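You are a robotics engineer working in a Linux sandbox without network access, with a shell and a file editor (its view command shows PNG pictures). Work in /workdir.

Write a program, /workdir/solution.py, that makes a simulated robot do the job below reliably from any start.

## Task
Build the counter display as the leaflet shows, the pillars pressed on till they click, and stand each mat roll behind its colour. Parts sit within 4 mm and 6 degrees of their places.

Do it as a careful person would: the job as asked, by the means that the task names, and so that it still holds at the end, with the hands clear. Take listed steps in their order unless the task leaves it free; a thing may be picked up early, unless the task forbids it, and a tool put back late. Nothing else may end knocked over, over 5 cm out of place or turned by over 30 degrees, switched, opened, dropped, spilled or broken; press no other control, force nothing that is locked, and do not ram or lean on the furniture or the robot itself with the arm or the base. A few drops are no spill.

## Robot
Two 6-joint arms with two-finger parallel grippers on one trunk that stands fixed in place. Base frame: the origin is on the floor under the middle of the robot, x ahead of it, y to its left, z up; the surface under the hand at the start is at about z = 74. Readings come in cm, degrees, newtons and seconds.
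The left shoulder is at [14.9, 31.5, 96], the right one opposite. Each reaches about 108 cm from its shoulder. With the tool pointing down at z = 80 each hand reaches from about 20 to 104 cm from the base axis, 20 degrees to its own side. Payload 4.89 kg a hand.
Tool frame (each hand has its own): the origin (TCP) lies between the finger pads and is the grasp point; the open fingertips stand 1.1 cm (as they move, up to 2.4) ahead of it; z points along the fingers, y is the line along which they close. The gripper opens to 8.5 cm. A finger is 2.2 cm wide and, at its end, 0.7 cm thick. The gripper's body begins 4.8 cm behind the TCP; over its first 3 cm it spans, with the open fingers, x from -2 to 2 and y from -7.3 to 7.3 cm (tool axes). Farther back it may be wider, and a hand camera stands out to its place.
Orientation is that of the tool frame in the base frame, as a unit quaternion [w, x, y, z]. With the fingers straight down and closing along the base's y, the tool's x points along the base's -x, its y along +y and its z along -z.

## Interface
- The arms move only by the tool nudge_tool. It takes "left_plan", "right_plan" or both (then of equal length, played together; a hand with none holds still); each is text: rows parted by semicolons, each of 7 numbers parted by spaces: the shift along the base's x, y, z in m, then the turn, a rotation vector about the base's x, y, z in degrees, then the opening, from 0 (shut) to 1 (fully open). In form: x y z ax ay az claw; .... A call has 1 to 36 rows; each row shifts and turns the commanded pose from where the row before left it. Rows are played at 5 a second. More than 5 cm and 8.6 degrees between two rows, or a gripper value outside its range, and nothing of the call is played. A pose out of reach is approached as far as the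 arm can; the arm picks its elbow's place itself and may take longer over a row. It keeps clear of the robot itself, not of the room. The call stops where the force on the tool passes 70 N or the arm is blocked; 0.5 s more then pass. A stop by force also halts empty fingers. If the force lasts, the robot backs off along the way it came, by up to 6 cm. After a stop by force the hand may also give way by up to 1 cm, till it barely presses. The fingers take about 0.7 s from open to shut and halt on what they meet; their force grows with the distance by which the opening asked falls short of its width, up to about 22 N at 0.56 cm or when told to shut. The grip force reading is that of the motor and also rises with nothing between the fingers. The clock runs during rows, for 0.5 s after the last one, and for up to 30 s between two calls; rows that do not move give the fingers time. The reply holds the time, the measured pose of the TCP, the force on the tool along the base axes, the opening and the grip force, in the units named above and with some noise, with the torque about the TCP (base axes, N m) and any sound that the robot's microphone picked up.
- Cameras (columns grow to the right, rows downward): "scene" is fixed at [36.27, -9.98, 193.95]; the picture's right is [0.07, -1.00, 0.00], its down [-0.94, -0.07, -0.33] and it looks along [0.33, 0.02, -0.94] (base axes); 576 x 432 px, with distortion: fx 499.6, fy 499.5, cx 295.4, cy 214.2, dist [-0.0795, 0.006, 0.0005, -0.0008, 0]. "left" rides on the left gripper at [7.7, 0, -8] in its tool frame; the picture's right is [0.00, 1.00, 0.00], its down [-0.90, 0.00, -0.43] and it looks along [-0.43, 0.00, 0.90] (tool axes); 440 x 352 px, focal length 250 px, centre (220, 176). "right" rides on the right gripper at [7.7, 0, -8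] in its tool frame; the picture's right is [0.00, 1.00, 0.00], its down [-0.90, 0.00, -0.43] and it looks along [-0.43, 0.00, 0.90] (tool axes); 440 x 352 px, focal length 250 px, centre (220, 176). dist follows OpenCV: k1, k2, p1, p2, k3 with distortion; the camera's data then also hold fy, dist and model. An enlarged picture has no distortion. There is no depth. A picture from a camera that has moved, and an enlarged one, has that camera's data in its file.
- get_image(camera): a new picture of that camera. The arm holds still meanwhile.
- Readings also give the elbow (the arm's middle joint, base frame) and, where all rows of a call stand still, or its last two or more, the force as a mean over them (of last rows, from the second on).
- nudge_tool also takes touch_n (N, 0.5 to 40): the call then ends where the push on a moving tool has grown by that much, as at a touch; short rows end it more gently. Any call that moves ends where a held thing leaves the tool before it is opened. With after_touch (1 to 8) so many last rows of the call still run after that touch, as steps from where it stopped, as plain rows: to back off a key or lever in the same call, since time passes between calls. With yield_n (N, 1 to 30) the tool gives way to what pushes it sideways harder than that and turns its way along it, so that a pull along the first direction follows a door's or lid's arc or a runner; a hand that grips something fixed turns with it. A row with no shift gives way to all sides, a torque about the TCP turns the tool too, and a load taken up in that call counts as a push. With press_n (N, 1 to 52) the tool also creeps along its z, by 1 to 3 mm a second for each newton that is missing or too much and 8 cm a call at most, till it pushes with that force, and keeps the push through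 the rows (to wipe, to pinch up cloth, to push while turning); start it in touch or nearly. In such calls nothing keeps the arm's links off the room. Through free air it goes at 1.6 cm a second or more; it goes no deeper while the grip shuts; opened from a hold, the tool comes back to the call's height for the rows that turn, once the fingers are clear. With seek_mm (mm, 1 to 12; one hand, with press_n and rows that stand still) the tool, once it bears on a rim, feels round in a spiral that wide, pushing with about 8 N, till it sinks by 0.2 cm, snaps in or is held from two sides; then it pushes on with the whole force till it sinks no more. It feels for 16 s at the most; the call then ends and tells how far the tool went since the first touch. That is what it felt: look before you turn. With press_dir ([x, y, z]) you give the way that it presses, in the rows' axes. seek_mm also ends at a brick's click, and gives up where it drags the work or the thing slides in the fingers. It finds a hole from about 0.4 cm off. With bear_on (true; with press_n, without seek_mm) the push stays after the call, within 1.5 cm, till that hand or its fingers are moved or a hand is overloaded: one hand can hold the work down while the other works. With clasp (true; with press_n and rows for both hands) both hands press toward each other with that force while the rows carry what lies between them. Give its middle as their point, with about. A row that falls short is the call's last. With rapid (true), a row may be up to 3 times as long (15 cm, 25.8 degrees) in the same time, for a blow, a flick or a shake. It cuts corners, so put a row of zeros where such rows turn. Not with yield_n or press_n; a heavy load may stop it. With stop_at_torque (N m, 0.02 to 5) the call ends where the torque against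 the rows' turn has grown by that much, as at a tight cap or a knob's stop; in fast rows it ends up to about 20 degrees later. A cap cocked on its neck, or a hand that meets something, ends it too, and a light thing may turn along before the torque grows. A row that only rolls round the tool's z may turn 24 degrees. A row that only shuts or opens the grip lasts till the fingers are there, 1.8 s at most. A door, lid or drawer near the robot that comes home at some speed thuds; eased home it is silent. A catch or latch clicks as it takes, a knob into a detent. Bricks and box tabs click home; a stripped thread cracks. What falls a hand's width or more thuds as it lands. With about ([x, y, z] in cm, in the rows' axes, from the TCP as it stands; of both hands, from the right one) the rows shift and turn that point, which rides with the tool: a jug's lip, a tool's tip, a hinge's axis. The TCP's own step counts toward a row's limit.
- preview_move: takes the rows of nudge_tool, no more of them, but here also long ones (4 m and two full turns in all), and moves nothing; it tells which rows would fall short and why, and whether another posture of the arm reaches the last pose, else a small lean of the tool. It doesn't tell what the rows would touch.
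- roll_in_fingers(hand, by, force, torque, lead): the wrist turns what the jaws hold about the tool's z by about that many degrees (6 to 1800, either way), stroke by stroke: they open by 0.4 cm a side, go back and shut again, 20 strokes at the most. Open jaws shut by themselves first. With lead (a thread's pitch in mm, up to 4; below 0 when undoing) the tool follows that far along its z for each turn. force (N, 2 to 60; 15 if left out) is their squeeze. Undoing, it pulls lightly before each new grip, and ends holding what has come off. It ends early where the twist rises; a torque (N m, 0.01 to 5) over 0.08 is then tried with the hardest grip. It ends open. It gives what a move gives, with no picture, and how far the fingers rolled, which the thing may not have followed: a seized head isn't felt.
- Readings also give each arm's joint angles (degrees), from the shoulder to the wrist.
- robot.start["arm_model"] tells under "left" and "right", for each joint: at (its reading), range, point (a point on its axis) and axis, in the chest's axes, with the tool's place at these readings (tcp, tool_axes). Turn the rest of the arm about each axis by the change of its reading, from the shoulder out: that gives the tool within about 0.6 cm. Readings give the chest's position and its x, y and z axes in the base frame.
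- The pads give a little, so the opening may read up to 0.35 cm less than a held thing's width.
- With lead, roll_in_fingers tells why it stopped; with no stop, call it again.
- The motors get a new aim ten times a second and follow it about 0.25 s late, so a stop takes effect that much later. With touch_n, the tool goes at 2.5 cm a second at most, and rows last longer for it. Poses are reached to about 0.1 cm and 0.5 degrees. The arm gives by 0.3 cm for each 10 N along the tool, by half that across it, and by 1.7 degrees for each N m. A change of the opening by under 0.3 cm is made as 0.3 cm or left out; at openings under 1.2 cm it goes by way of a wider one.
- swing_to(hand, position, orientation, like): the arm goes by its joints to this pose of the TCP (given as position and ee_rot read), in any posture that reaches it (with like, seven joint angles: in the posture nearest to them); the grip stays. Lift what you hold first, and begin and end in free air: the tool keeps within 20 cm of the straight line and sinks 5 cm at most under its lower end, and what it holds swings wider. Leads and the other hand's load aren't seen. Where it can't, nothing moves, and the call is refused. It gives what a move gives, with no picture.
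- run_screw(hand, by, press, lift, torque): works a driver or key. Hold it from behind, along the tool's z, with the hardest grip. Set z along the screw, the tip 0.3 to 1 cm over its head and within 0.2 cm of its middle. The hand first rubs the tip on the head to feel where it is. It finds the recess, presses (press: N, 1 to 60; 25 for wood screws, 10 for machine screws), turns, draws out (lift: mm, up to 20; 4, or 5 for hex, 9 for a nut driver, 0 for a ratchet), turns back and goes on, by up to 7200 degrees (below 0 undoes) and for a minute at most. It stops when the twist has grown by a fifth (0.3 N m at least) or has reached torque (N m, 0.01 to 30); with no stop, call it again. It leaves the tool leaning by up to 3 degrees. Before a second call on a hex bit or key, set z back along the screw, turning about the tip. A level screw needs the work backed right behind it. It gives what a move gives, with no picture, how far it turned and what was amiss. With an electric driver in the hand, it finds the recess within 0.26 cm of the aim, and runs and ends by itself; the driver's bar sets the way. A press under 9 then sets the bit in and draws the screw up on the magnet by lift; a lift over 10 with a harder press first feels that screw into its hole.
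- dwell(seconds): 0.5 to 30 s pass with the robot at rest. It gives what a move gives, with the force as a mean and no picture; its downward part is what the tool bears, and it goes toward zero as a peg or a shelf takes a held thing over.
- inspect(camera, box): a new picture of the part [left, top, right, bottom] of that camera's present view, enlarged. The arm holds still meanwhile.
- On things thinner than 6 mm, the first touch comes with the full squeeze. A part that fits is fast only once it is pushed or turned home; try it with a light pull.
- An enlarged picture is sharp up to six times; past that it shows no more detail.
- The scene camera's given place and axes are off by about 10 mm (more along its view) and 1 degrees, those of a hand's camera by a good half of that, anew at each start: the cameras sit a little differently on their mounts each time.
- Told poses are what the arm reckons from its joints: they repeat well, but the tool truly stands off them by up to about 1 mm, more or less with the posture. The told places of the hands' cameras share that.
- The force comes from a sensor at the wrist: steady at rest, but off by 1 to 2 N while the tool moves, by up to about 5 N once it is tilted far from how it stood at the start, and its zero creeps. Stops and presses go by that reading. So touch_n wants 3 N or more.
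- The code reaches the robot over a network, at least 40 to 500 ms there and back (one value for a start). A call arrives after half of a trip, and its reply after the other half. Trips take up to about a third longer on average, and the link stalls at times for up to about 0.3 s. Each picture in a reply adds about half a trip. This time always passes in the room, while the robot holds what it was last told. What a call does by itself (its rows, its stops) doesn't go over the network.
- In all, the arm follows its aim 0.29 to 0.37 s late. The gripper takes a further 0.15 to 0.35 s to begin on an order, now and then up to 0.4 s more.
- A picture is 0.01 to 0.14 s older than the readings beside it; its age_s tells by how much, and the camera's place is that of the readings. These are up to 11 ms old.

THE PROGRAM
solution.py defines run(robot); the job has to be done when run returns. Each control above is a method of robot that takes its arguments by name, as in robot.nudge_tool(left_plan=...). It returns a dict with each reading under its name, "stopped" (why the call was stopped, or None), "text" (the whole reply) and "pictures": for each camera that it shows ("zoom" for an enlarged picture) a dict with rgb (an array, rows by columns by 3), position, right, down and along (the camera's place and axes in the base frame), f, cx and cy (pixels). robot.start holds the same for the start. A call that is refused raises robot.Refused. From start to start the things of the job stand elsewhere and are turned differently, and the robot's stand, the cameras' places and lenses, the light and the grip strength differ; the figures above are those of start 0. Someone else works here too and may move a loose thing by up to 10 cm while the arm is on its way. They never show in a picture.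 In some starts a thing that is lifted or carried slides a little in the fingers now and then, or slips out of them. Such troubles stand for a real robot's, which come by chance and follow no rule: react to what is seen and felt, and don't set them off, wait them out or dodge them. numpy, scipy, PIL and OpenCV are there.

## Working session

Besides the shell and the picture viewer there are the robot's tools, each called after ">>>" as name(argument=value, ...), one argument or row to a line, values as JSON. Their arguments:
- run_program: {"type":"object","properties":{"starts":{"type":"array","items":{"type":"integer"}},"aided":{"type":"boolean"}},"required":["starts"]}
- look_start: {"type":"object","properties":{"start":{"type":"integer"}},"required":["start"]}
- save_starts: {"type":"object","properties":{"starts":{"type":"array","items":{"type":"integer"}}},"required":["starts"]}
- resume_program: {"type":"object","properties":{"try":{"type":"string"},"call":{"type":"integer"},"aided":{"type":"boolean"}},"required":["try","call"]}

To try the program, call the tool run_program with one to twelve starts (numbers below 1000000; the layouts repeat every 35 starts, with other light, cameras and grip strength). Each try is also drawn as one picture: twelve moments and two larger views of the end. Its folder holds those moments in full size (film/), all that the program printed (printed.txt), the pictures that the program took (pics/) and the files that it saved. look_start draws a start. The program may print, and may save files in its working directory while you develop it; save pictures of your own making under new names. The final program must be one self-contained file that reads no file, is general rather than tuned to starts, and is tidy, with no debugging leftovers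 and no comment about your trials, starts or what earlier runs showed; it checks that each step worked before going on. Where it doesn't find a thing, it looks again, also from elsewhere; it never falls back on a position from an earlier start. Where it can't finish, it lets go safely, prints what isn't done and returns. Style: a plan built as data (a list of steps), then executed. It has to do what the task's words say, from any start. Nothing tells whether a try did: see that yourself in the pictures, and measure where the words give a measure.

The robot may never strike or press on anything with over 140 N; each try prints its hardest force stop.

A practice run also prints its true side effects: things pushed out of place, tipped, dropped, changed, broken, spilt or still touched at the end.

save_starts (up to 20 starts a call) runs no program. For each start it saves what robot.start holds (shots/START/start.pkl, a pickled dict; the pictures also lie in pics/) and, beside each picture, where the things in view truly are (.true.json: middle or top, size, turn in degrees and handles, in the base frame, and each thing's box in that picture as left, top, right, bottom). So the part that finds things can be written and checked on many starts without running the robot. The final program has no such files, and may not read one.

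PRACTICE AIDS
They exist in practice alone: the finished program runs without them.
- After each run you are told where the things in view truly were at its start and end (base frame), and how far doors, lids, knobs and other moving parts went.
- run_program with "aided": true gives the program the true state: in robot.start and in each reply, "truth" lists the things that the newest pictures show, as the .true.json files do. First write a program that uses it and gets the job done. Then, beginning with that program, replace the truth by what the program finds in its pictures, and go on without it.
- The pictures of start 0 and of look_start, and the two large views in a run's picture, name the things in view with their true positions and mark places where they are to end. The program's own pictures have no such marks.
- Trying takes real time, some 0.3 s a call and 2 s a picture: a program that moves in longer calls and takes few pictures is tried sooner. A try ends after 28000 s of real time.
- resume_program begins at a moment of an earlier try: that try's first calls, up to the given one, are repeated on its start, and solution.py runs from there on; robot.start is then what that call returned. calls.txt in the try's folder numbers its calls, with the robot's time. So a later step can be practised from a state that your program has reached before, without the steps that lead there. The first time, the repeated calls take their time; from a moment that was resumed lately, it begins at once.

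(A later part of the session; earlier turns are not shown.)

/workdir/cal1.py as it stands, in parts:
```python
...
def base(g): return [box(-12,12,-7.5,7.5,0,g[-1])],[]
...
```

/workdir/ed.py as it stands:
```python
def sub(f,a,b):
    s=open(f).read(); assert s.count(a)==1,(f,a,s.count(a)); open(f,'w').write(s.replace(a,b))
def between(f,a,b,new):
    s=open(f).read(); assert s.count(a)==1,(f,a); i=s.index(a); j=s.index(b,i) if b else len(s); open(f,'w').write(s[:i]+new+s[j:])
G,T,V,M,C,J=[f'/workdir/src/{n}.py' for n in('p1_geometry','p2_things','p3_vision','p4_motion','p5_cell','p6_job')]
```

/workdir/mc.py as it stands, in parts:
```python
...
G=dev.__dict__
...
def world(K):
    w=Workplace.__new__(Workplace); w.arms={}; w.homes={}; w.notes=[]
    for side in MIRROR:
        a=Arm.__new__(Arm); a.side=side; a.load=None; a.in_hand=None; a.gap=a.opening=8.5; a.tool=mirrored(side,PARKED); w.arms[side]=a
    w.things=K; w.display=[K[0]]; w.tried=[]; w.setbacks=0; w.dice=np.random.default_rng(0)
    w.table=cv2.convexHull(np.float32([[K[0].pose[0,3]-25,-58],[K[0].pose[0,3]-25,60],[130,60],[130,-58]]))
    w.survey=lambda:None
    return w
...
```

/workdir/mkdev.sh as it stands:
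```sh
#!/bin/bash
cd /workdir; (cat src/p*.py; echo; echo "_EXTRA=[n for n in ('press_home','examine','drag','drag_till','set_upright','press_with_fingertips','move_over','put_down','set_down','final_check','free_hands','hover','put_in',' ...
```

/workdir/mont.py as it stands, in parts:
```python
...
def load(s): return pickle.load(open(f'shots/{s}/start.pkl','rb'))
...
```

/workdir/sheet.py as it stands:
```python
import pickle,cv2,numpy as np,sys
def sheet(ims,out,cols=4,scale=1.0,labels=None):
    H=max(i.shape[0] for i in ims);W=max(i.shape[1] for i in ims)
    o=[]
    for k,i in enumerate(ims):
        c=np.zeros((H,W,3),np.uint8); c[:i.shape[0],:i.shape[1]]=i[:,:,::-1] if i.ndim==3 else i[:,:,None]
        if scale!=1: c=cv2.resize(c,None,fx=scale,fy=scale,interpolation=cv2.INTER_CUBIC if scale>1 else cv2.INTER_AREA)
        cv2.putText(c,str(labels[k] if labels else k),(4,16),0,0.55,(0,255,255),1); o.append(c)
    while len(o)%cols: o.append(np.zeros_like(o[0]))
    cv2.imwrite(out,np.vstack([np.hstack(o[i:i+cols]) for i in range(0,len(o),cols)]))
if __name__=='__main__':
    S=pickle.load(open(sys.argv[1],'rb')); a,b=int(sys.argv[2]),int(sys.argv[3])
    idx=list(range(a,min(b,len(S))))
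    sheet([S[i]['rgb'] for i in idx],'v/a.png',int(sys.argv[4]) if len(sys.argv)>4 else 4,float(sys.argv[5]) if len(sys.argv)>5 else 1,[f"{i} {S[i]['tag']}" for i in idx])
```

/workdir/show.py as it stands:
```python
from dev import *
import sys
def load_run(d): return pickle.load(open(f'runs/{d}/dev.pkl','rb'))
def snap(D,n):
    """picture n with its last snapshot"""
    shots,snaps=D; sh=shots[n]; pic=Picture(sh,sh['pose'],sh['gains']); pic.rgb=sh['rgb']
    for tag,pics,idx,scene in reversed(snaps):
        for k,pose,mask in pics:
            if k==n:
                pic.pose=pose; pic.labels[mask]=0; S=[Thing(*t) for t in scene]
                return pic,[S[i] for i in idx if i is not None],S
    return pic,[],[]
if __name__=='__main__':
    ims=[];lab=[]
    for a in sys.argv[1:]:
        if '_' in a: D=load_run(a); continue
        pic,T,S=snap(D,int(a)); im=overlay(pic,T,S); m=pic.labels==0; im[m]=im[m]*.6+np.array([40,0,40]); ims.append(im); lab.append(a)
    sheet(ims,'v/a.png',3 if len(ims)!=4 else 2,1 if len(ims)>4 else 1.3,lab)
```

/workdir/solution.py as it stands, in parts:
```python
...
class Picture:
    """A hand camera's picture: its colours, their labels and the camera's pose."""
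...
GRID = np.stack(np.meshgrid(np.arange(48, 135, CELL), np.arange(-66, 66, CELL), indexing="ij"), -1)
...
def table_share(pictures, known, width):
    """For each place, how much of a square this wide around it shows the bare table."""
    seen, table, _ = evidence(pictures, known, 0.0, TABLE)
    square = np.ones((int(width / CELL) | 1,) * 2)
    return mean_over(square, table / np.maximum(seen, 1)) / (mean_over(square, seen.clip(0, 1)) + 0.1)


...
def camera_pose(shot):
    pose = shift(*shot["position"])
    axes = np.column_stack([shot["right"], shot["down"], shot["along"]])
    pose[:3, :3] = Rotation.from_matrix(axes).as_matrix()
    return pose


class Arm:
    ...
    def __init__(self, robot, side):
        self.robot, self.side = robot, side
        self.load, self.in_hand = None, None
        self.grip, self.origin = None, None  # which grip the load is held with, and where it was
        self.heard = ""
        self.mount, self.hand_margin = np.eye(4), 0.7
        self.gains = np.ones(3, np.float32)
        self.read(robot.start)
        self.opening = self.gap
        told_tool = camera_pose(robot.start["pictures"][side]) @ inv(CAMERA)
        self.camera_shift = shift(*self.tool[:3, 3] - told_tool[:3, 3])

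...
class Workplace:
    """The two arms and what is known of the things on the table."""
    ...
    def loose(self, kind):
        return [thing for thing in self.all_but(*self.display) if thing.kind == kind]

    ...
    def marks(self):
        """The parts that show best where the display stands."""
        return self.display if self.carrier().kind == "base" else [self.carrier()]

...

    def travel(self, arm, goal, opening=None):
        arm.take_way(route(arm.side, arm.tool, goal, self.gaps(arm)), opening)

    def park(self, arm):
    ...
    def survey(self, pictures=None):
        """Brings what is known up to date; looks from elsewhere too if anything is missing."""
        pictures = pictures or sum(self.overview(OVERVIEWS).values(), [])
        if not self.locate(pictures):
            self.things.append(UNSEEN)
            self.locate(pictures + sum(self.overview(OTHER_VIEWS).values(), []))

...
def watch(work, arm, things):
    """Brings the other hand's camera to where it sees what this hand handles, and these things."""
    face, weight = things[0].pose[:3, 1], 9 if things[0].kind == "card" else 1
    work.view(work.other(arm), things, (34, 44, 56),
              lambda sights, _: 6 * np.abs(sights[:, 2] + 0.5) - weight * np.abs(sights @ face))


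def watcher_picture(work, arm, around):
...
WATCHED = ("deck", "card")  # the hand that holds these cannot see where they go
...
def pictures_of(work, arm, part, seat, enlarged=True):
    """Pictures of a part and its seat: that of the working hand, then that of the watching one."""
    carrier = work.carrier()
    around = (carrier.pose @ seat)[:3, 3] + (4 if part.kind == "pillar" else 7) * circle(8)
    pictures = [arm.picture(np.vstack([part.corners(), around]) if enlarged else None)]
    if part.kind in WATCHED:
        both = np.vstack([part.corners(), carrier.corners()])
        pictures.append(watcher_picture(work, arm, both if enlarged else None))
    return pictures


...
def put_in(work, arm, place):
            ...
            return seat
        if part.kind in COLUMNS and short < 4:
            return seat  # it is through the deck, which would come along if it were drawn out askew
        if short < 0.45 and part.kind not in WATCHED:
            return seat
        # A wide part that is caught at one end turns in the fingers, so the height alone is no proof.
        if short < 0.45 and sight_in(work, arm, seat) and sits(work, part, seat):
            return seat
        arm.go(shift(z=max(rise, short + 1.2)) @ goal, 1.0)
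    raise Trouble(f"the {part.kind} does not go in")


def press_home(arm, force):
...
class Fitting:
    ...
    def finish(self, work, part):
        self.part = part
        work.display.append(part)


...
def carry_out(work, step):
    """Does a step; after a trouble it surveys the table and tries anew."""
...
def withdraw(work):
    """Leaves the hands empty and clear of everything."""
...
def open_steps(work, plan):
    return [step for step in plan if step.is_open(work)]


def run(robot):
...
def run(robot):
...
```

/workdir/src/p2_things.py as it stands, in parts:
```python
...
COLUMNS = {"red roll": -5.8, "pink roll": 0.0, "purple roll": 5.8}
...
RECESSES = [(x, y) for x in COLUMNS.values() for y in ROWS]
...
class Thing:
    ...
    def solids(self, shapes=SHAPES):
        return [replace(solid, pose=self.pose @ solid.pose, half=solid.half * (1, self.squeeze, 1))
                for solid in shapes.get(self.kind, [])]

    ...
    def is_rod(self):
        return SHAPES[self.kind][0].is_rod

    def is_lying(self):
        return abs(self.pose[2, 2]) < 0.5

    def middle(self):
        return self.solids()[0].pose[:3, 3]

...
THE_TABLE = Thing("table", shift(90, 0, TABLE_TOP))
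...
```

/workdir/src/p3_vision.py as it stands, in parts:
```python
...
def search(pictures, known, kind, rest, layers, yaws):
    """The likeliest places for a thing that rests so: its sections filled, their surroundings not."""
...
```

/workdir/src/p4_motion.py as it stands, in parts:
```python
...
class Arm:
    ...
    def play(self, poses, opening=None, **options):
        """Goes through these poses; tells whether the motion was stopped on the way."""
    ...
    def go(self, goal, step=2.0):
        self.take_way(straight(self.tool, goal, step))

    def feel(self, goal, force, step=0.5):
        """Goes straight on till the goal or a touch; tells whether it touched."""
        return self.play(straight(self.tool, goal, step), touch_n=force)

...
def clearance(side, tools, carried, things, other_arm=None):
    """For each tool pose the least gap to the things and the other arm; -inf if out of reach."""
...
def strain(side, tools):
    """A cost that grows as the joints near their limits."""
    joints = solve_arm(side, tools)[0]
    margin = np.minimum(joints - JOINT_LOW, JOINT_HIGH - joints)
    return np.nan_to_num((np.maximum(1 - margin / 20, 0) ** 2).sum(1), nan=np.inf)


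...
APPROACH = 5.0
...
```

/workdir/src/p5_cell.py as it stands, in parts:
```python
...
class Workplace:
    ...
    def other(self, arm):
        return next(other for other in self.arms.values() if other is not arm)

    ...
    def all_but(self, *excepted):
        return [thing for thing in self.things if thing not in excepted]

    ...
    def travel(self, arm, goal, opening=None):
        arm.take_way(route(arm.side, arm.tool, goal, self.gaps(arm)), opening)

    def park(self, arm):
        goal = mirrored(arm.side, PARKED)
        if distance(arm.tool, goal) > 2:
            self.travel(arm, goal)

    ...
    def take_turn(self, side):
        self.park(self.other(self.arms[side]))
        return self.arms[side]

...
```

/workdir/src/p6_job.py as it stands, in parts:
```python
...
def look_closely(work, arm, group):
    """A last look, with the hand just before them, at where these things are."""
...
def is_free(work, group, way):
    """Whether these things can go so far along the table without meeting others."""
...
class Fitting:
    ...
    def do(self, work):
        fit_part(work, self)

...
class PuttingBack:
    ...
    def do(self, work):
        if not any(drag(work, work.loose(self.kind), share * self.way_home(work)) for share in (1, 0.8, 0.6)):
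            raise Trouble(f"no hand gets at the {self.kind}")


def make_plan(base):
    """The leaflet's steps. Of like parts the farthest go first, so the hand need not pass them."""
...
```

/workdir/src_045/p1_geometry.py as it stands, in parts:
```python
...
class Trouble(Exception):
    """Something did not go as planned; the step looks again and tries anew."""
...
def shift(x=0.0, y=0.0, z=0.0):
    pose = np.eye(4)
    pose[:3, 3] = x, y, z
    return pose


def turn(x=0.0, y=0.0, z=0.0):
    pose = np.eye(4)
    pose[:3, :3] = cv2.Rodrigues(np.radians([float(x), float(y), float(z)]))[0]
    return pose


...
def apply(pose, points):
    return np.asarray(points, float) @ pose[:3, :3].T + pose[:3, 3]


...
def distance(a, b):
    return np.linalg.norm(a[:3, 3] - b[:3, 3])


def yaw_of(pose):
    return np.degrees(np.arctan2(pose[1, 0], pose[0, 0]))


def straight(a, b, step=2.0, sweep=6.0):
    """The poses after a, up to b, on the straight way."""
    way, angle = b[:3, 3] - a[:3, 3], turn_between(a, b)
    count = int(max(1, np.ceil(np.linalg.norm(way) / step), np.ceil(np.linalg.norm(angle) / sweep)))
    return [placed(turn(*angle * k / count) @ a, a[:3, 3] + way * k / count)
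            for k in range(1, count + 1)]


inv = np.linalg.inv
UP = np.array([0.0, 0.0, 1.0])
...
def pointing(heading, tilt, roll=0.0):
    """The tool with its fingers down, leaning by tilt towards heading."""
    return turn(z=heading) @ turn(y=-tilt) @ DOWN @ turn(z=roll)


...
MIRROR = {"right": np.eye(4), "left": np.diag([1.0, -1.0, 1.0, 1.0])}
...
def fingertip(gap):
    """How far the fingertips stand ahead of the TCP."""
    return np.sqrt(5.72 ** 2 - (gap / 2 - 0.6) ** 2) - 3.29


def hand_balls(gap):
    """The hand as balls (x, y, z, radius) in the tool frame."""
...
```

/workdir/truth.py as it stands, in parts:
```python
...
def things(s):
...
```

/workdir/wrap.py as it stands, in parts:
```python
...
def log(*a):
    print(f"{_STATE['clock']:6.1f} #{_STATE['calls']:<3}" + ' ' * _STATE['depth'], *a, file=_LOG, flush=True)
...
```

```bash
cd /workdir && cp -r src src_051 && cat > e65.py <<'E'
from ed import *
between(J,'# Where the fingertips go down.','def is_free(work, group, way):','''# Where the fingertips go down. The base clings to the table, so there they hook into a recess.
PRESS_SPOTS = {"base": [(x, y, 2.0) for x, y in RECESSES],
               "deck": [(x, -1.3, 0.6) for x in either_way(2.9, 9.7)],
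               "card holder": [(0, y, 1.6) for y in either_way(2.6)]}


def can_be_dragged(thing):
    return thing.is_lying() if thing.is_rod() else thing.kind in PRESS_SPOTS


def pressing_poses(thing, way):
    """Tool poses with the shut fingertips on top of a thing or behind a rod, and the shift off it."""
    if thing.is_rod():
        (radius, _, reach), back = thing.solids()[0].half, -way / np.linalg.norm(way)
        spots, yaw = [thing.middle() + (reach + 1) * back - radius / 2 * UP], yaw_of(thing.pose @ turn(y=-90))
        off = shift(*1.8 * back)
    else:
        spots, yaw, off = apply(thing.pose, PRESS_SPOTS[thing.kind]), yaw_of(thing.pose), shift(z=0.6)
    leans = [pointing(yaw + heading, tilt) @ shift(-1.1 * np.sign(tilt), 0, -fingertip(0))
             for tilt in either_way(0, 20, 35, 45, 55) for heading in range(0, 360, 45)]
    return np.array([shift(*spot) @ lean for spot in spots for lean in leans]), off


def track(way):
    return [shift(*step) for step in np.linspace(0 * way, way, int(np.linalg.norm(way) / 1.5) + 2)]


def choose_press(work, pressed, group, way):
    """The cheapest way for a hand to drag these things so far: cost, side, tool pose just off them."""
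    tools, off = pressing_poses(pressed, way)
    hand, others = hand_balls(0), work.all_but(*group) + [THE_TABLE]
    near = [off @ tools @ shift(z=-back) for back in (0, APPROACH / 2, APPROACH)]
    swept = near + [step @ poses for step in track(way) for poses in (tools, near[-1])]
    choices = []
    for side in MIRROR:
        own = clearance(side, near, hand, group).reshape(-1, len(tools)).min(0)
        gaps = clearance(side, swept, hand, others).reshape(-1, len(tools)).min(0)
        costs = strain(side, swept).reshape(-1, len(tools)).max(0) + 3 * tools[:, 2, 2]
        costs += 0.1 * np.linalg.norm(tools[:, :2, 3] - pressed.pose[:2, 3], axis=1)
        costs += work.dice.uniform(0, work.setbacks / 2, len(costs))  # after a trouble: some other way
        costs[(own < 0.3) | (gaps < 0.15)] = np.inf
        choices.append((costs.min(), side, near[0][costs.argmin()]))
    return min(choices, key=lambda choice: choice[0])


def push_along(arm, start, way):
    """Pushes a lying rod at its end, as the fingers would slip on its top; tells whether it went."""
    back = -1.8 * way / np.linalg.norm(way)
    jammed = arm.feel(start, 5) or arm.feel(shift(*way - back) @ start, 12)
    arm.go(shift(*back) @ arm.tool)
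    return not jammed


def press_along(arm, start, way):
    """Presses on a thing and moves along the table; tells whether the fingers got there."""
    arm.go(start)
    touched = arm.feel(shift(z=-1.8) @ start, 4)
    goal = shift(*way) @ arm.tool
    if touched:
        arm.play(straight(arm.tool, goal, 0.6), press_n=12, press_dir=[0, 0, -1])
    arrived = distance(arm.tool, goal) < 1
    arm.go(shift(z=1.8) @ arm.tool)
    return arrived


def drag(work, group, way):
    """Moves these things along the table with the shut fingers on one of them; False if no hand can."""
    pressed = list(filter(can_be_dragged, group))[-1]
    cost, side, tool = choose_press(work, pressed, group, way)
    if cost == np.inf:
        return False
    arm, on_thing = work.take_turn(side), inv(pressed.pose) @ tool
    work.travel(arm, tool @ shift(z=-APPROACH), 0)
    if group[0].kind != "card holder":
        look_closely(work, arm, group)
        work.park(work.other(arm))
    work.homes.setdefault(pressed.kind, pressed.pose[:3, 3])
    arrived = (push_along if pressed.is_rod() else press_along)(arm, pressed.pose @ on_thing, way)
    arm.go(arm.tool @ shift(z=-APPROACH / 2))
    if not arrived:
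        raise Trouble(f"the fingers did not take the {pressed.kind} along")
    for thing in group:
        thing.pose = shift(*way) @ thing.pose
    return True


''')
E
python3 e65.py && cat > t85.py <<'E'
from mc import *
scene=[Thing(*t) for t in pickle.load(open('scene96.pkl','rb'))]
w=world(scene)
for a in w.arms.values(): a.w=w
w.display=[t for t in scene if t.kind in('base','pillar','deck') or (t.kind in COLUMNS and not t.is_lying())]
plan=make_plan(scene[0]); step=[s for s in plan if s.name=='the front purple roll'][0]
cp=G['choose_press']
def _cp(*a):
    r=cp(*a); print('press',r[0],r[1],r[2][:3,3],r[2][:3,2],r[2][:3,0],a[3]); return r
G['choose_press']=_cp
t0=time.time(); step.do(w); print(w.notes,time.time()-t0)
E
python3 t85.py
```

```text
press inf right [97.98  6.99 77.08] [ 0.81 -0.14 -0.57] [ 0.57 -0.1   0.82] [-18.73   3.18   0.  ]
press inf right [97.98  6.99 77.08] [ 0.81 -0.14 -0.57] [ 0.57 -0.1   0.82] [-20.7    3.52   0.  ]
press inf right [97.98  6.99 77.08] [ 0.81 -0.14 -0.57] [ 0.57 -0.1   0.82] [-22.67   3.85   0.  ]
press inf right [97.98  6.99 77.08] [ 0.81 -0.14 -0.57] [ 0.57 -0.1   0.82] [-10.84   1.84   0.  ]
press inf right [97.98  6.99 77.08] [ 0.81 -0.14 -0.57] [ 0.57 -0.1   0.82] [-12.82   2.18   0.  ]
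press inf right [97.98  6.99 77.08] [ 0.81 -0.14 -0.57] [ 0.57 -0.1   0.82] [-14.79   2.51   0.  ]
press inf right [97.98  6.99 77.08] [ 0.81 -0.14 -0.57] [ 0.57 -0.1   0.82] [-16.76   2.85   0.  ]
press inf right [97.98  6.99 77.08] [ 0.81 -0.14 -0.57] [ 0.57 -0.1   0.82] [-18.73   3.18   0.  ]
press inf right [97.98  6.99 77.08] [ 0.81 -0.14 -0.57] [ 0.57 -0.1   0.82] [-20.7    3.52   0.  ]
press inf right [97.98  6.99 77.08] [ 0.81 -0.14 -0.57] [ 0.57 -0.1   0.82] [-22.67   3.85   0.  ]Traceback (most recent call last):
  File "/workdir/t85.py", line 11, in <module>
    t0=time.time(); step.do(w); print(w.notes,time.time()-t0)
                    ~~~~~~~^^^
  File "<string>", line 1950, in do
  File "/workdir/mc.py", line 67, in _fit
    arm,part=G['fetch'](work,step); seat,rise=hover(work,arm,step.place); _release(arm,work.carrier().pose@seat); step.finish(work,part)
             ~~~~~~~~~~^^^^^^^^^^^
  File "<string>", line 2018, in fetch
  File "<string>", line 1579, in move_over
dev.Trouble: no grip serves for the purple roll
```

```bash
cd /workdir && cat > t86.py <<'E'
from mc import *
scene=[Thing(*t) for t in pickle.load(open('scene96.pkl','rb'))]
w=world(scene); rod_=[t for t in scene if t.kind in COLUMNS and t.is_lying()][0]
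for way in (11*rod_.pose[:3,2],-11*rod_.pose[:3,2]):
    tools,off=pressing_poses(rod_,way); hand=hand_balls(0)
    near=[off@tools@shift(z=-b) for b in (0,2.5,5)]
    swept=near+[s@p for s in track(way) for p in (tools,near[-1])]
    for side in MIRROR:
        own=clearance(side,near,hand,[rod_]).reshape(-1,len(tools)).min(0)
        res={}
        for t in w.all_but(rod_)+[THE_TABLE]:
            res[t]=clearance(side,swept,hand,[t]).reshape(-1,len(tools)).min(0)
        g=np.min(list(res.values()),0)
        for i in np.argsort(-np.minimum(g,own-.15))[:5]:
            print(side,way,'tilt',either_way(0,20,35,45,55)[i//8],'head',45*(i%8),'own %.2f'%own[i],'gap %.2f'%g[i],min(res,key=lambda t:res[t][i]).kind)
E
python3 t86.py
```

```text
right [-10.84   1.84   0.  ] tilt 45 head 225 own 0.31 gap -5.12 pink roll
right [-10.84   1.84   0.  ] tilt -45 head 45 own 0.31 gap -5.12 pink roll
right [-10.84   1.84   0.  ] tilt 55 head 225 own -0.08 gap -5.14 pillar
right [-10.84   1.84   0.  ] tilt -55 head 90 own -inf gap -inf base
right [-10.84   1.84   0.  ] tilt -55 head 180 own -inf gap -inf base
left [-10.84   1.84   0.  ] tilt 35 head 180 own 0.61 gap -0.96 deck
left [-10.84   1.84   0.  ] tilt 45 head 180 own -0.75 gap -1.29 deck
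left [-10.84   1.84   0.  ] tilt -35 head 315 own 0.61 gap -1.80 card
left [-10.84   1.84   0.  ] tilt 35 head 135 own 0.61 gap -1.80 card
left [-10.84   1.84   0.  ] tilt 55 head 180 own -3.18 gap -0.84 deck
right [10.84 -1.84 -0.  ] tilt -35 head 0 own 1.00 gap -2.46 purple roll
right [10.84 -1.84 -0.  ] tilt 35 head 180 own 1.00 gap -2.46 purple roll
right [10.84 -1.84 -0.  ] tilt 45 head 180 own 1.24 gap -2.52 purple roll
right [10.84 -1.84 -0.  ] tilt -45 head 0 own 1.24 gap -2.52 purple roll
right [10.84 -1.84 -0.  ] tilt 20 head 225 own 0.84 gap -2.65 pink roll
left [10.84 -1.84 -0.  ] tilt -35 head 315 own 1.03 gap 0.80 table
left [10.84 -1.84 -0.  ] tilt 35 head 135 own 1.03 gap 0.80 table
left [10.84 -1.84 -0.  ] tilt 20 head 135 own 0.84 gap 0.74 deck
left [10.84 -1.84 -0.  ] tilt -20 head 315 own 0.84 gap 0.74 deck
left [10.84 -1.84 -0.  ] tilt 0 head 90 own 1.50 gap 0.44 red roll
```

```bash
cd /workdir && cat > e66.py <<'E'
from ed import *
between(J,'def pressing_poses(thing, way):','def track(way):','''def on_fingertips(tool):
    """This tool pose, moved so that the lowest edge of the shut fingertips is where its TCP was."""
    return tool @ shift(*np.sign(tool[2, :2].round(3)) * (1.1, 0.7), -fingertip(0))


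def pressing_poses(thing, way):
    """Tool poses with the shut fingertips on top of a thing or behind a rod, and the shift off it."""
    if thing.is_rod():
        (radius, _, reach), back = thing.solids()[0].half, -way / np.linalg.norm(way)
        spots = [thing.middle() + (reach + behind) * back - radius / 2 * UP for behind in (0.7, 2.0)]
        yaw, off, rolls = yaw_of(thing.pose @ turn(y=-90)), shift(*RUN_UP * back), (0, 90)
    else:
        spots = apply(thing.pose, PRESS_SPOTS[thing.kind])
        yaw, off, rolls = yaw_of(thing.pose), shift(z=0.6), (0,)
    leans = [on_fingertips(pointing(yaw + heading, tilt, roll))
             for tilt in either_way(0, 20, 35, 45, 55) for heading in range(0, 360, 45) for roll in rolls]
    return np.array([shift(*spot) @ lean for spot in spots for lean in leans]), off


''')
sub(J,'''               "card holder": [(0, y, 1.6) for y in either_way(2.6)]}
''','''               "card holder": [(0, y, 1.6) for y in either_way(2.6)]}
RUN_UP = 1.8
''')
sub(J,"back = -1.8 * way / np.linalg.norm(way)\n    jammed","back = -RUN_UP * way / np.linalg.norm(way)\n    jammed")
E
python3 e66.py && python3 - <<'E'
from dev import *
for t in (20,-20,0):
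    print(np.abs(on_fingertips(pointing(30,t))-pointing(30,t)@shift(-1.1*np.sign(t),0,-fingertip(0))).max())
h=hand_balls(0)
for t in (20,-35,0):
  for r in (0,90):
    T=on_fingertips(pointing(30,t,r)); print((apply(T,h[:,:3])[:,2]-h[:,3]).min())
E
python3 t85.py
```

```text
0.0
0.0
0.0
0.0
0.0
0.0
0.0
0.0
0.0
press -2.4185505873045785 left [98.84  6.84 77.29] [ 0.34 -0.06 -0.94] [ 0.17  0.99 -0.  ] [-18.73   3.18   0.  ]Traceback (most recent call last):
  File "/workdir/t85.py", line 11, in <module>
    t0=time.time(); step.do(w); print(w.notes,time.time()-t0)
                    ~~~~~~~^^^
  File "<string>", line 1957, in do
  File "/workdir/mc.py", line 67, in _fit
    arm,part=G['fetch'](work,step); seat,rise=hover(work,arm,step.place); _release(arm,work.carrier().pose@seat); step.finish(work,part)
             ~~~~~~~~~~^^^^^^^^^^^
  File "<string>", line 2019, in fetch
  File "<string>", line 1725, in pull_part
  File "<string>", line 1725, in <genexpr>
  File "<string>", line 1696, in drag_till
  File "/workdir/mc.py", line 70, in _dr
    r=_drag(work,group,way)
  File "<string>", line 1671, in drag
dev.Trouble: the fingers did not take the purple roll along
```

```bash
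cd /workdir && head -50 st.py; echo ------; head -50 st2.py; echo -----; cat inject.py; echo ----; cat fake.py | head -30
```

```text
import re,glob,sys,collections,numpy as np
S=collections.defaultdict(list)
for f in [f for r in sys.argv[1:] for f in glob.glob(f'runs/{r}_*/log.txt')]:
    kind=None
    for l in open(f):
        m=re.search(r'PICK (\w+)',l)
        if m: kind=m[1] if m[1] in('deck','card','pillar') else 'roll'
        m=re.search(r'settle (\w+).* sup (\S+) err \[(.*?)\]',l)
        if m: S['settle',m[1] if m[1] in('deck','card','pillar','base') else 'roll',np.abs(np.array(m[3].split(),float)).max()<.4].append(float(m[2]))
        m=re.search(r'sight True.*?\] sup (\S+) carrier.* sup (\S+) err \[(.*?)\].*\| err \[(.*?)\]',l)
        if m:
            S['inhand',kind,np.abs(np.array(m[3].split(),float)).max()<.4].append(float(m[1])); S['carrier for',kind,np.abs(np.array(m[4].split(),float)).max()<.4].append(float(m[2]))
        if 'LOCATE' in l:
            for k,s,e in re.findall(r'(\w+) ?\*? (\d\.\d\d)( \[)?',l.split('LOCATE')[1]): S['locate',k,not e].append(float(s))
for k in sorted(S): print(k,len(S[k]),np.percentile(S[k],[0,5,25,50,100]).round(2))
------
import re,glob,sys,numpy as np
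for f in [f for r in sys.argv[1:] for f in sorted(glob.glob(f'runs/{r}_*/log.txt'))]:
    kind=None
    for l in open(f):
        m=re.search(r'PICK (\w+)',l)
        if m: kind=m[1]; first=True
        m=re.search(r'sight True pic (\d+) inhand (\[.*?\] \[.*?\]) sup (\S+) carrier.* sup (\S+) err \[(.*?)\] tilt (\S+)',l)
        if m and kind in('red','pink','purple') and first: print(f[5:15],kind[:4],*m.group(1,2,3,5,6)); first=False
-----

# ---- development only: lets go of loads on the way, to exercise the recovery
_ODDS = __ODDS__
_tr = Workplace.travel; _SEEN = set(); _R = []
def _travel(self, arm, goal, opening=None):
    if not _R: _R.append(np.random.default_rng(int(arm.robot.start['pictures']['left']['rgb'].astype(int).sum()) + __SEED__))
    key = (len(self.display), arm.load.kind) if arm.load else None
    if key and key not in _SEEN:
        _SEEN.add(key)
        if _R[0].random() < _ODDS.get(arm.load.kind.split()[-1], 0):
            way = route(arm.side, arm.tool, goal, self.gaps(arm)); k = int(_R[0].integers(1, max(len(way) - 1, 2))); load = arm.load
            arm.take_way(way[:k]); log('DROP', load.kind, f'{k}/{len(way)}', load.middle())
            arm.load = None; arm.play(way[k:k + 1], HANDLING[load.kind].width + 1.5); arm.play([arm.tool] * 4); arm.set_opening(0); arm.load = load
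            arm.check_load()
    return _tr(self, arm, goal, opening)
Workplace.travel = _travel
----
from show import *
def fake_work(S,tools,gaps=(8.5,8.5)):
    w=Workplace.__new__(Workplace); w.arms={}
    for side,g in zip(('right','left'),gaps):
        a=Arm.__new__(Arm); a.side=side; a.load=None; a.in_hand=None; a.gap=g; a.opening=g; a.tool=tools.get(side,mirrored(side,PARKED)); w.arms[side]=a
    w.things=S; w.display=[t for t in S if t.kind=='base']; w.tried=[]; w.setbacks=0; w.dice=np.random.default_rng(0)
    w.table=cv2.convexHull(np.float32([[55,-50],[55,50],[115,50],[115,-50]]))
    def travel(arm,goal,opening=None): arm.set_tool(goal)
    w.travel=travel
    return w
```

```bash
cd /workdir && cat > mkres.py <<'E'
"""mkres.py RUN PIC: a dev solution that goes on from the scene known at the survey that begins with picture PIC"""
from show import *
import subprocess
D=load_run(sys.argv[1]); n=int(sys.argv[2]); shots=D[0]
scene=[s for tag,p,i,s in D[1] if p and p[0][0]==n][-1]
loc=[p for tag,p,i,s in D[1] if tag=='locate'][-1]
pics=[Picture(s,s['pose'],s['gains']) for s in shots[:14]]
table=cv2.convexHull(np.float32(GRID[table_share(pics,[],6)>0.75]))
k=loc[0][0]; poses={'right':(camera_pose(shots[k]),loc[0][1]),'left':(camera_pose(shots[k+3]),loc[3][1])}
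subprocess.run('./mkdev.sh')
open('solution.py','a').write(f'''
_SCENE={[(k,p.round(4).tolist()) for k,p,_ in scene]!r}
_POSES={ {s:[q.tolist() for q in v] for s,v in poses.items()}!r}
_TABLE={table.tolist()!r}
def _run(robot):
    start = dict(robot.nudge_tool(left_plan='0 0 0 0 0 0 %.3f' % min(robot.start['left_finger_gap'] / 8.5, 1)))
    start['pictures'] = {{s: robot.get_image(camera=s)['pictures'][s] for s in MIRROR}}
    robot.start = start
    work = Workplace(robot); work.table = np.float32(_TABLE)
    for s, arm in work.arms.items():
        told_, true_ = map(np.array, _POSES[s]); arm.mount = inv(arm.camera_shift @ told_) @ true_; arm.hand_margin = 0.35
    work.things = [Thing(k, np.array(p)) for k, p in _SCENE]; base = work.things[0]; work.display = [base]
    plan = make_plan(base)
    for step in plan[:-1]:
        for t in work.loose(step.kind):
            if np.linalg.norm(t.middle() - Thing(step.kind, base.pose @ step.place).middle()) < 1: step.finish(work, t); break
    try:
        work.survey()
        for step in plan: carry_out(work, step)
        work.survey()
    except Trouble as t: print(t)
    withdraw(work); print([s.name for s in open_steps(work, plan)])
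''')
E
python3 mkres.py 051_start96 80 && python3 -m py_compile solution.py
```

```text
(no output)
```

>>> resume_program(
  try="051_start96",
  call=279,
  aided=true,
)

```text
start 96: the program ran to its end; ended at 1084 s after 183 calls; force stops 0; side effects: none; picture: runs/053_start96/film.png
truly, at the start (base frame, cm): display base middle [83.1, -2.8, 75.5], turned 173.0 degrees; mat roll middle [74.2, 26.3, 82.1], turned 65.0 degrees; mat roll middle [68.9, 20.1, 82.1], turned 115.0 degrees; header card middle [86.1, 30.7, 83.1], turned -101.0 degrees; mat roll middle [68.0, 31.6, 82.1], turned -85.0 degrees; mat roll middle [74.7, 20.5, 82.1], turned 165.0 degrees; hole deck middle [86.4, -44.0, 75.3], turned 170.0 degrees; mat roll middle [73.8, 32.1, 82.1], turned -35.0 degrees; mat roll middle [68.5, 25.8, 82.1], turned 15.0 degrees; pillar middle [75.6, -20.0, 75.0], turned 88.0 degrees; pillar middle [67.2, -21.9, 75.0], turned 166.0 degrees; pillar middle [74.4, -29.4, 75.0], turned 56.0 degrees; pillar middle [62.5, -38.3, 75.0], turned -62.0 degrees; roll holder middle [71.3, 26.1, 75.6], turned -85.0 degrees
truly, at the end (base frame, cm): display base middle [83.1, -2.5, 75.5], turned 171.0 degrees; mat roll middle [89.5, 0.6, 82.7], turned 130.0 degrees; mat roll middle [88.6, -4.9, 82.7], turned 90.0 degrees; header card middle [82.3, -8.4, 90.1], turned 171.0 degrees; mat roll middle [83.8, 1.7, 82.7], turned -95.0 degrees; mat roll middle [82.8, -4.0, 82.7], turned 155.0 degrees; hole deck middle [83.1, -2.6, 83.3], turned 171.0 degrees; mat roll middle [77.1, -3.1, 82.7], turned -60.0 degrees; mat roll middle [78.1, 2.4, 82.7], turned -17.0 degrees; pillar middle [92.5, -9.8, 79.6], turned -179.0 degrees; pillar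 middle [71.9, -6.5, 79.6], turned 126.0 degrees; pillar middle [73.8, 4.8, 79.6], turned -179.0 degrees; pillar middle [94.3, 1.5, 79.6], turned -161.0 degrees
[]
```

```bash
cd /workdir && cut -c1-230 runs/053_start96/log.txt
```

```text
 736.6 #17   LOCATE True base* 0.37 pill* 0.18 pill* 0.68 pill* 0.53 pill* 0.59 deck* 0.95 red * 0.74 red * 0.75 pink* 0.81 pink* 0.75 purp* 0.72 leaf 0.76 card 0.84 roll 0.98 purp 0.59
 736.6 #17  STEP the front purple roll
 751.8 #19      settle purple roll True pic 6 moved [.31 .08 0] sup 0.66 err [.22 .06 0] tilt 90.0/90
 755.1 #20      . l 5 None   p [98.96, 6.83, 77.27] F [-0.5, 0.2, -1.0] gap 0.0
 762.8 #21      . l 12 None   p [82.28, 9.48, 77.29] F [0.0, -0.7, -0.4] gap 0.0
 765.4 #23     drag -> True
 805.9 #37      LOCATE True base* 0.32 pill* 0.18 pill* 0.59 pill* 0.51 pill* 0.65 deck* 0.94 red * 0.74 red * 0.76 pink* 0.80 pink* 0.76 purp* 0.70 leaf 0.77 card 0.83 [.32 -.24 0] roll 0.96 purp 0.70
 805.9 #37    drag_till -> True
 820.9 #39    PICK purple roll right grip 13 tilt 60 at [81 9.68 75.60] cost 2.0
 820.9 #40     settle purple roll True pic 13 moved [-.04 -.04 0] sup 0.64 err [-.10 -.09 0] tilt 90.0/90
 825.3 #42     . r 5 None   p [68.95, 12.03, 76.95] F [1.1, -0.9, -0.1] gap 4.72
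 839.3 #48    sight True pic 14 inhand [.38 .10 .33] [-.07 -.42 .02] sup 0.61 carrier [.31 -.11] -0.12 sup 0.88 err [.24 -.23 .18] tilt 0.7/177 | err [.27 -.13 0] yaw -0.5
 842.2 #50    sight True pic 15 inhand [0 .01 0] [0 -.28 -.04] sup 0.59 carrier [.05 -.06] 0.29 sup 0.92 err [.29 -.20 .11] tilt 0.5/178 | err [.32 -.19 0] yaw -0.3
 844.7 #52    sight True pic 16 inhand [0 -.01 -.03] [-.02 -.16 .06] sup 0.61 carrier [.01 .02] -0.08 sup 0.91 err [.26 -.18 .13] tilt 0.3/178 | err [.32 -.17 0] yaw -0.3
 849.0 #54    . r 6    p [76.97, 3.41, 94.92] F [1.6, 0.9, 0.7] gap 2.65
 850.4 #56    sight True pic 17 inhand [.04 0 -.02] [0 -.07 -.01] sup 0.60 carrier [-.02 .03] -0.14 sup 0.90 err [.25 -.21 .13] tilt 0.3/178 | err [.30 -.14 0] yaw -0.5
 852.9 #58    sight True pic 18 inhand [-.03 .01 -.02] [.03 -.15 -.05] sup 0.62 carrier [.02 -.06] 0.21 sup 0.91 err [.22 -.17 .21] tilt 0.3/179 | err [.32 -.21 0] yaw -0.3
 856.9 #60    . r 6    p [77.0, 3.42, 94.92] F [2.4, 0.5, 0.2] gap 2.65
 858.3 #62    sight True pic 19 inhand [.02 0 .01] [.02 .02 -.05] sup 0.61 carrier [-.01 .05] -0.13 sup 0.92 err [.20 -.17 .17] tilt 0.4/179 | err [.32 -.16 0] yaw -0.4
 860.9 #64    sight True pic 20 inhand [.03 -.01 .01] [.01 -.04 .02] sup 0.62 carrier [.01 -.01] 0.03 sup 0.90 err [.20 -.22 .12] tilt 0.4/178 | err [.33 -.17 0] yaw -0.4
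 866.4 #67    . r 6    p [77.33, 3.22, 95.08] F [2.5, -0.3, 0.8] gap 2.65
 867.8 #69    sight True pic 21 inhand [-.01 .01 0] [.02 .02 -.04] sup 0.58 carrier [0 -.03] -0.10 sup 0.91 err [.27 -.21 .12] tilt 0.2/179 | err [.33 -.20 0] yaw -0.5
 870.4 #71    sight True pic 22 inhand [-.04 -.02 -.03] [-.08 .05 .13] sup 0.58 carrier [0 .02] 0.12 sup 0.90 err [.27 -.16 .17] tilt 0.0/179 | err [.33 -.18 0] yaw -0.3
 875.7 #74    . r 6    p [76.92, 3.04, 95.08] F [2.5, 0.5, 1.5] gap 2.65
 877.1 #76    sight True pic 23 inhand [.03 0 .01] [.01 .05 -.03] sup 0.59 carrier [0 -.01] -0.17 sup 0.90 err [.24 -.16 .20] tilt 0.0/179 | err [.32 -.19 0] yaw -0.5
 879.6 #78    sight True pic 24 inhand [0 .01 0] [.04 -.02 -.04] sup 0.62 carrier [-.01 .02] 0.20 sup 0.92 err [.21 -.22 .16] tilt 0.1/179 | err [.31 -.17 0] yaw -0.3
 885.1 #81    . r 6    p [77.18, 3.5, 94.97] F [2.3, 0.4, 0.0] gap 2.65
 886.5 #83    sight True pic 25 inhand [0 -.01 -.01] [-.02 -.01 .03] sup 0.62 carrier [.02 0] -0.12 sup 0.91 err [.22 -.22 .15] tilt 0.1/179 | err [.34 -.17 0] yaw -0.4
 889.0 #85    sight True pic 26 inhand [0 .01 .01] [.03 .01 -.07] sup 0.61 carrier [.02 0] 0.13 sup 0.91 err [.23 -.19 .14] tilt 0.1/179 | err [.35 -.17 0] yaw -0.3
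 894.4 #88    . r 6    p [77.08, 2.85, 95.08] F [3.2, 0.5, 1.5] gap 2.65
 895.8 #90    sight True pic 27 inhand [-.01 -.01 -.02] [-.10 .11 .19] sup 0.59 carrier [-.06 .02] -0.08 sup 0.91 err [.16 -.12 .17] tilt 0.2/179 | err [.30 -.15 0] yaw -0.4
 898.3 #92    sight True pic 28 inhand [.02 0 .03] [.04 .02 -.06] sup 0.60 carrier [.04 -.02] 0.01 sup 0.92 err [.20 -.20 .18] tilt 0.5/179 | err [.34 -.17 0] yaw -0.4
 903.8 #95    . r 6    p [77.45, 2.95, 95.07] F [3.1, 0.1, 1.0] gap 2.65
 905.2 #97    sight True pic 29 inhand [-.01 .02 -.01] [.02 -.02 -.07] sup 0.60 carrier [-.04 .01] -0.11 sup 0.92 err [.20 -.14 .13] tilt 0.6/179 | err [.29 -.16 0] yaw -0.5
 907.7 #99    sight True pic 30 inhand [-.02 0 0] [.03 -.01 -.04] sup 0.63 carrier [.05 0] 0.10 sup 0.91 err [.25 -.20 .16] tilt 0.3/179 | err [.34 -.17 0] yaw -0.4
 913.3 #102   . r 6    p [77.0, 3.36, 94.98] F [1.9, 0.2, -0.2] gap 2.65
 914.7 #104   sight True pic 31 inhand [0 -.01 0] [-.05 -.02 .09] sup 0.61 carrier [-.01 .01] -0.08 sup 0.90 err [.29 -.20 .16] tilt 0.2/179 | err [.33 -.15 0] yaw -0.5
 917.2 #106   sight True pic 32 inhand [0 0 0] [0 .07 0] sup 0.63 carrier [.01 0] 0.10 sup 0.90 err [.24 -.12 .13] tilt 0.3/179 | err [.34 -.15 0] yaw -0.4
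 922.6 #109   . r 6    p [77.62, 2.8, 95.09] F [3.0, -0.3, 1.2] gap 2.65
 924.0 #111   sight True pic 33 inhand [0 0 0] [-.01 .02 .02] sup 0.60 carrier [-.03 -.02] -0.12 sup 0.91 err [.18 -.21 .12] tilt 0.3/179 | err [.31 -.17 0] yaw -0.5
 926.8 #113   sight True pic 34 inhand [0 .01 .01] [.05 .04 -.10] sup 0.59 carrier [.05 0] 0.11 sup 0.91 err [.26 -.17 .11] tilt 0.4/179 | err [.36 -.17 0] yaw -0.4
 932.4 #116   . r 6    p [77.65, 3.57, 95.08] F [2.0, 0.4, 0.8] gap 2.65
 933.8 #118   sight True pic 35 inhand [0 0 -.02] [-.04 -.03 .07] sup 0.59 carrier [-.06 .03] -0.10 sup 0.91 err [.26 -.16 .15] tilt 0.3/179 | err [.30 -.14 0] yaw -0.5
 936.3 #120   sight True pic 36 inhand [-.04 .01 0] [.03 .04 -.05] sup 0.62 carrier [.03 -.02] 0.13 sup 0.89 err [.29 -.12 .13] tilt 0.2/179 | err [.33 -.16 0] yaw -0.4
 944.8 #123   . r 6    p [76.75, 3.51, 87.71] F [2.8, 0.7, 1.0] gap 2.65
 949.9 #127   CHECK pic 37 lean [.45 -.27] sup 0.30 carrier 0.77 err [-.04 .21 0] tilt 0.0/180
 949.9 #127 STEP the header card in its slot
 962.1 #129   PICK card left grip 23 tilt 20 at [86.72 30.46 75.60] cost 0.2
 967.9 #131    settle card True pic 38 moved [.13 .47 0] sup 0.73 err [.45 .23 0] yaw -0.6 tilt 0.0/4
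 972.2 #133    . l 5 None   p [86.9, 31.07, 88.54] F [0.0, 0.1, 1.5] gap 6.01
 992.6 #141   sight True pic 39 inhand [.47 0 -.21] [-.01 .17 -.01] sup 0.77 carrier [-.02 -.12] -0.22 sup 0.96 err [-.14 -.09 .05] yaw -0.2 tilt 0.3/0 | err [-.01 .01 0] yaw -0.5
 997.0 #144   sight True pic 41 inhand [.02 0 -.05] [0 -.06 .02] sup 0.84 carrier [0 .06] 0.05 sup 0.92 err [-.14 .04 .07] yaw 0.4 tilt 0.1/0 | err [-.01 .07 0] yaw -0.5
1003.5 #146   . l 6    p [82.83, -8.27, 95.47] F [0.2, -0.4, 0.6] gap 0.41
1003.5 #148   sight True pic 43 inhand [-.02 0 .05] [.01 .03 0] sup 0.89 carrier [0 -.05] -0.04 sup 0.96 err [-.11 .02 .04] yaw 0.5 tilt 0.2/0 | err [-.11 .02 0] yaw -0.5
1011.6 #153   CHECK pic 45 lean [.48 3.03] sup 0.57 carrier 0.84 err [-.11 -.11 0] yaw -0.4 tilt 0.0/2
1021.5 #160    CHECK pic 47 lean [.57 3.61] sup 0.26 carrier 0.89 err [-.20 -.15 0] yaw -0.4 tilt 0.0/3
1031.4 #167    CHECK pic 49 lean [-.24 -1.14] sup 0.84 carrier 0.97 err [-.12 .32 0] yaw -0.4 tilt 0.0/2
1031.4 #167  set_upright -> 
1077.2 #182  LOCATE True base* 0.29 pill* 0.29 pill* 0.67 pill* 0.62 pill* 0.64 deck* 0.94 red * 0.68 red * 0.76 pink* 0.70 pink* 0.77 purp* 0.68 purp* 0.66 card* 0.59 leaf 0.75 roll 0.97
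1077.2 #182 free_hands -> 
1084.0 #183 FINAL card 0.29/2 deck 0.10/0 pill 0.06/0 pill 0.06/0 pill 0.07/0 pill 0.10/0 roll 0.07/0 roll 0.08/0 roll 0.09/0 roll 0.09/0 roll 0.14/0 roll 0.17/180
1084.0 #183 END real 235s cpu 61s pics 57
```

View /workdir/runs/053_start96/film.png

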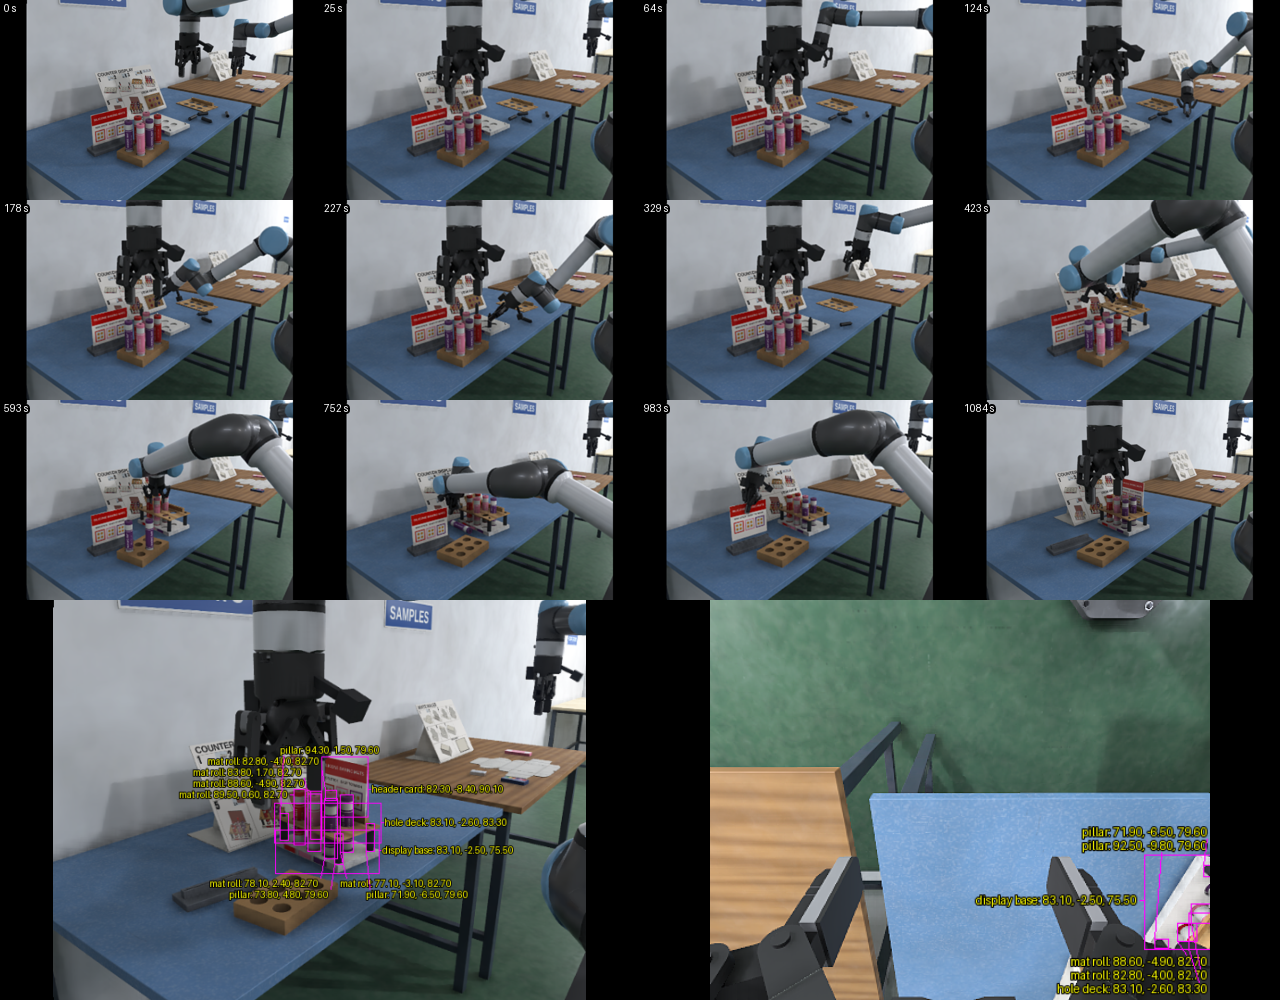

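```bash
cd /workdir && cat > t87.py <<'E'
import re,glob,collections
S=collections.defaultdict(list)
for f in sorted(glob.glob('runs/0[3-5]*/log.txt')):
    if int(f[5:8])<35: continue
    cur=None
    for l in open(f):
        m=re.search(r'PICK (\w+).* grip (\d+) tilt (\S+)',l)
        if m:
            cur=[m[1] if m[1] in('deck','card','pillar') else 'roll',int(m[2]),m[3],0,f[5:-8]]
        if cur and re.search(r'\. [lr] (6|9) ',l): cur[3]+=1
        if cur and ('CHECK' in l or 'STEP' in l or '!!' in l):
            if cur[3]: S[cur[0],cur[2] if cur[0]=='roll' else '', cur[1]>=10 and cur[0]=='roll'].append((cur[3],cur[4]))
            cur=None
for k,v in sorted(S.items()):
    c=collections.Counter(n for n,_ in v); print(k,sorted(c.items()),[f for n,f in v if n>2])
E
python3 t87.py; python3 show.py 053_start96 14 15 16 17 36 37
```

```text
('card', '', False) [(1, 100), (2, 3), (4, 1), (7, 1), (12, 1)] ['041_start94', '042_start141', '043_start150']
('deck', '', False) [(1, 111), (2, 1), (12, 1)] ['040_start94']
('pillar', '', False) [(1, 477), (2, 1), (3, 1)] ['035_start52']
('roll', '20', False) [(1, 626)] []
('roll', '30', False) [(1, 27)] []
('roll', '45', False) [(1, 3), (2, 1)] []
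('roll', '60', True) [(11, 1)] ['053_start96']
```

View /workdir/v/a.png

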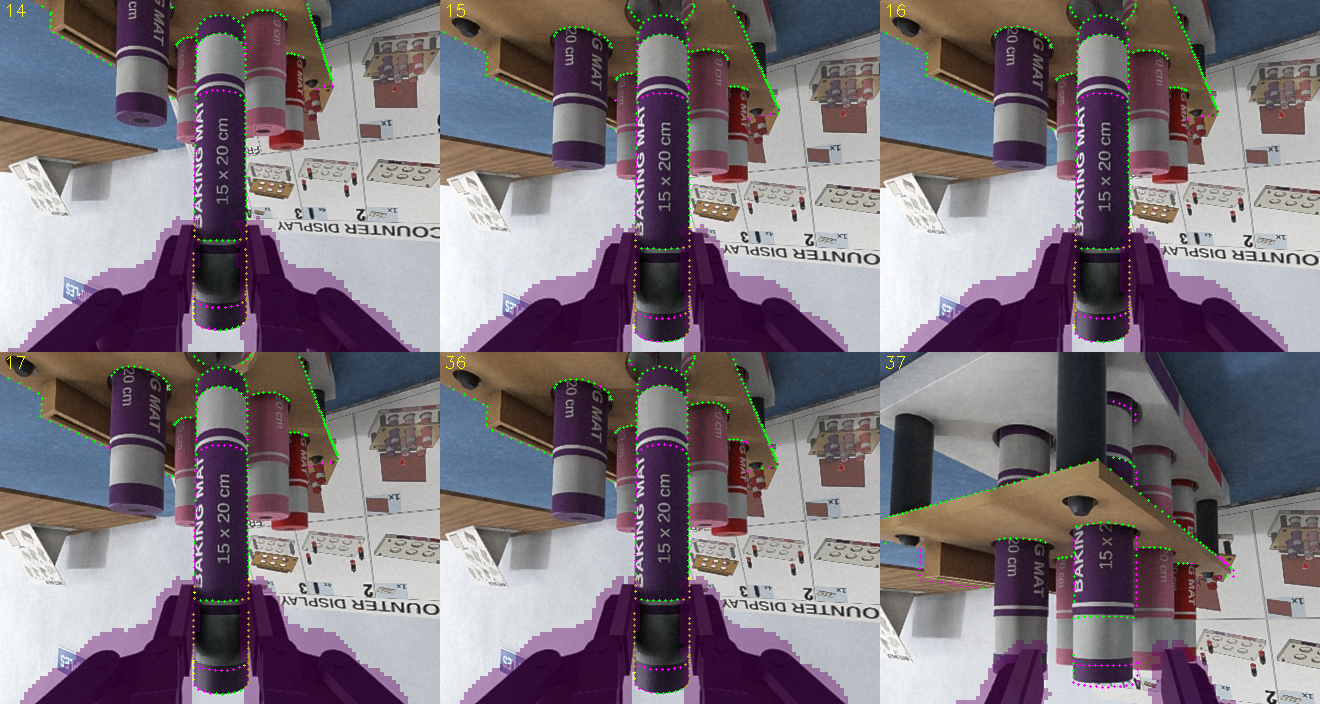

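```bash
cd /workdir && cat > e67.py <<'E'
from ed import *
sub(M,'''        self.heard = ""
        self.mount''','''        self.heard, self.is_watching = "", False
        self.mount''')
sub(C,'''    def travel(self, arm, goal, opening=None):
''','''    def travel(self, arm, goal, opening=None):
        arm.is_watching = False
''')
sub(J,'''              lambda sights, _: 6 * np.abs(sights[:, 2] + 0.5) - weight * np.abs(sights @ face))
''','''              lambda sights, _: 6 * np.abs(sights[:, 2] + 0.5) - weight * np.abs(sights @ face))
    work.other(arm).is_watching = True
''')
sub(J,'''things[0].pose[:3, 1], 9 if things[0].kind == "card" else 1''','''things[0].pose[:3, 1], 1 if things[0].kind == "deck" else 9''')
sub(J,'''    if part.kind in WATCHED:
        both =''','''    if work.other(arm).is_watching:
        both =''')
sub(J,'''        arm.go(shift(z=max(rise, short + 1.2)) @ goal, 1.0)
''','''        arm.go(shift(z=max(rise, short + 1.2)) @ goal, 1.0)
        if not work.other(arm).is_watching:  # from the side it shows best how the part leans
            watch(work, arm, [part] + work.marks())
''')
E
python3 e67.py && python3 mkres.py 051_start96 80 && python3 -m py_compile solution.py
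```

```text
(no output)
```

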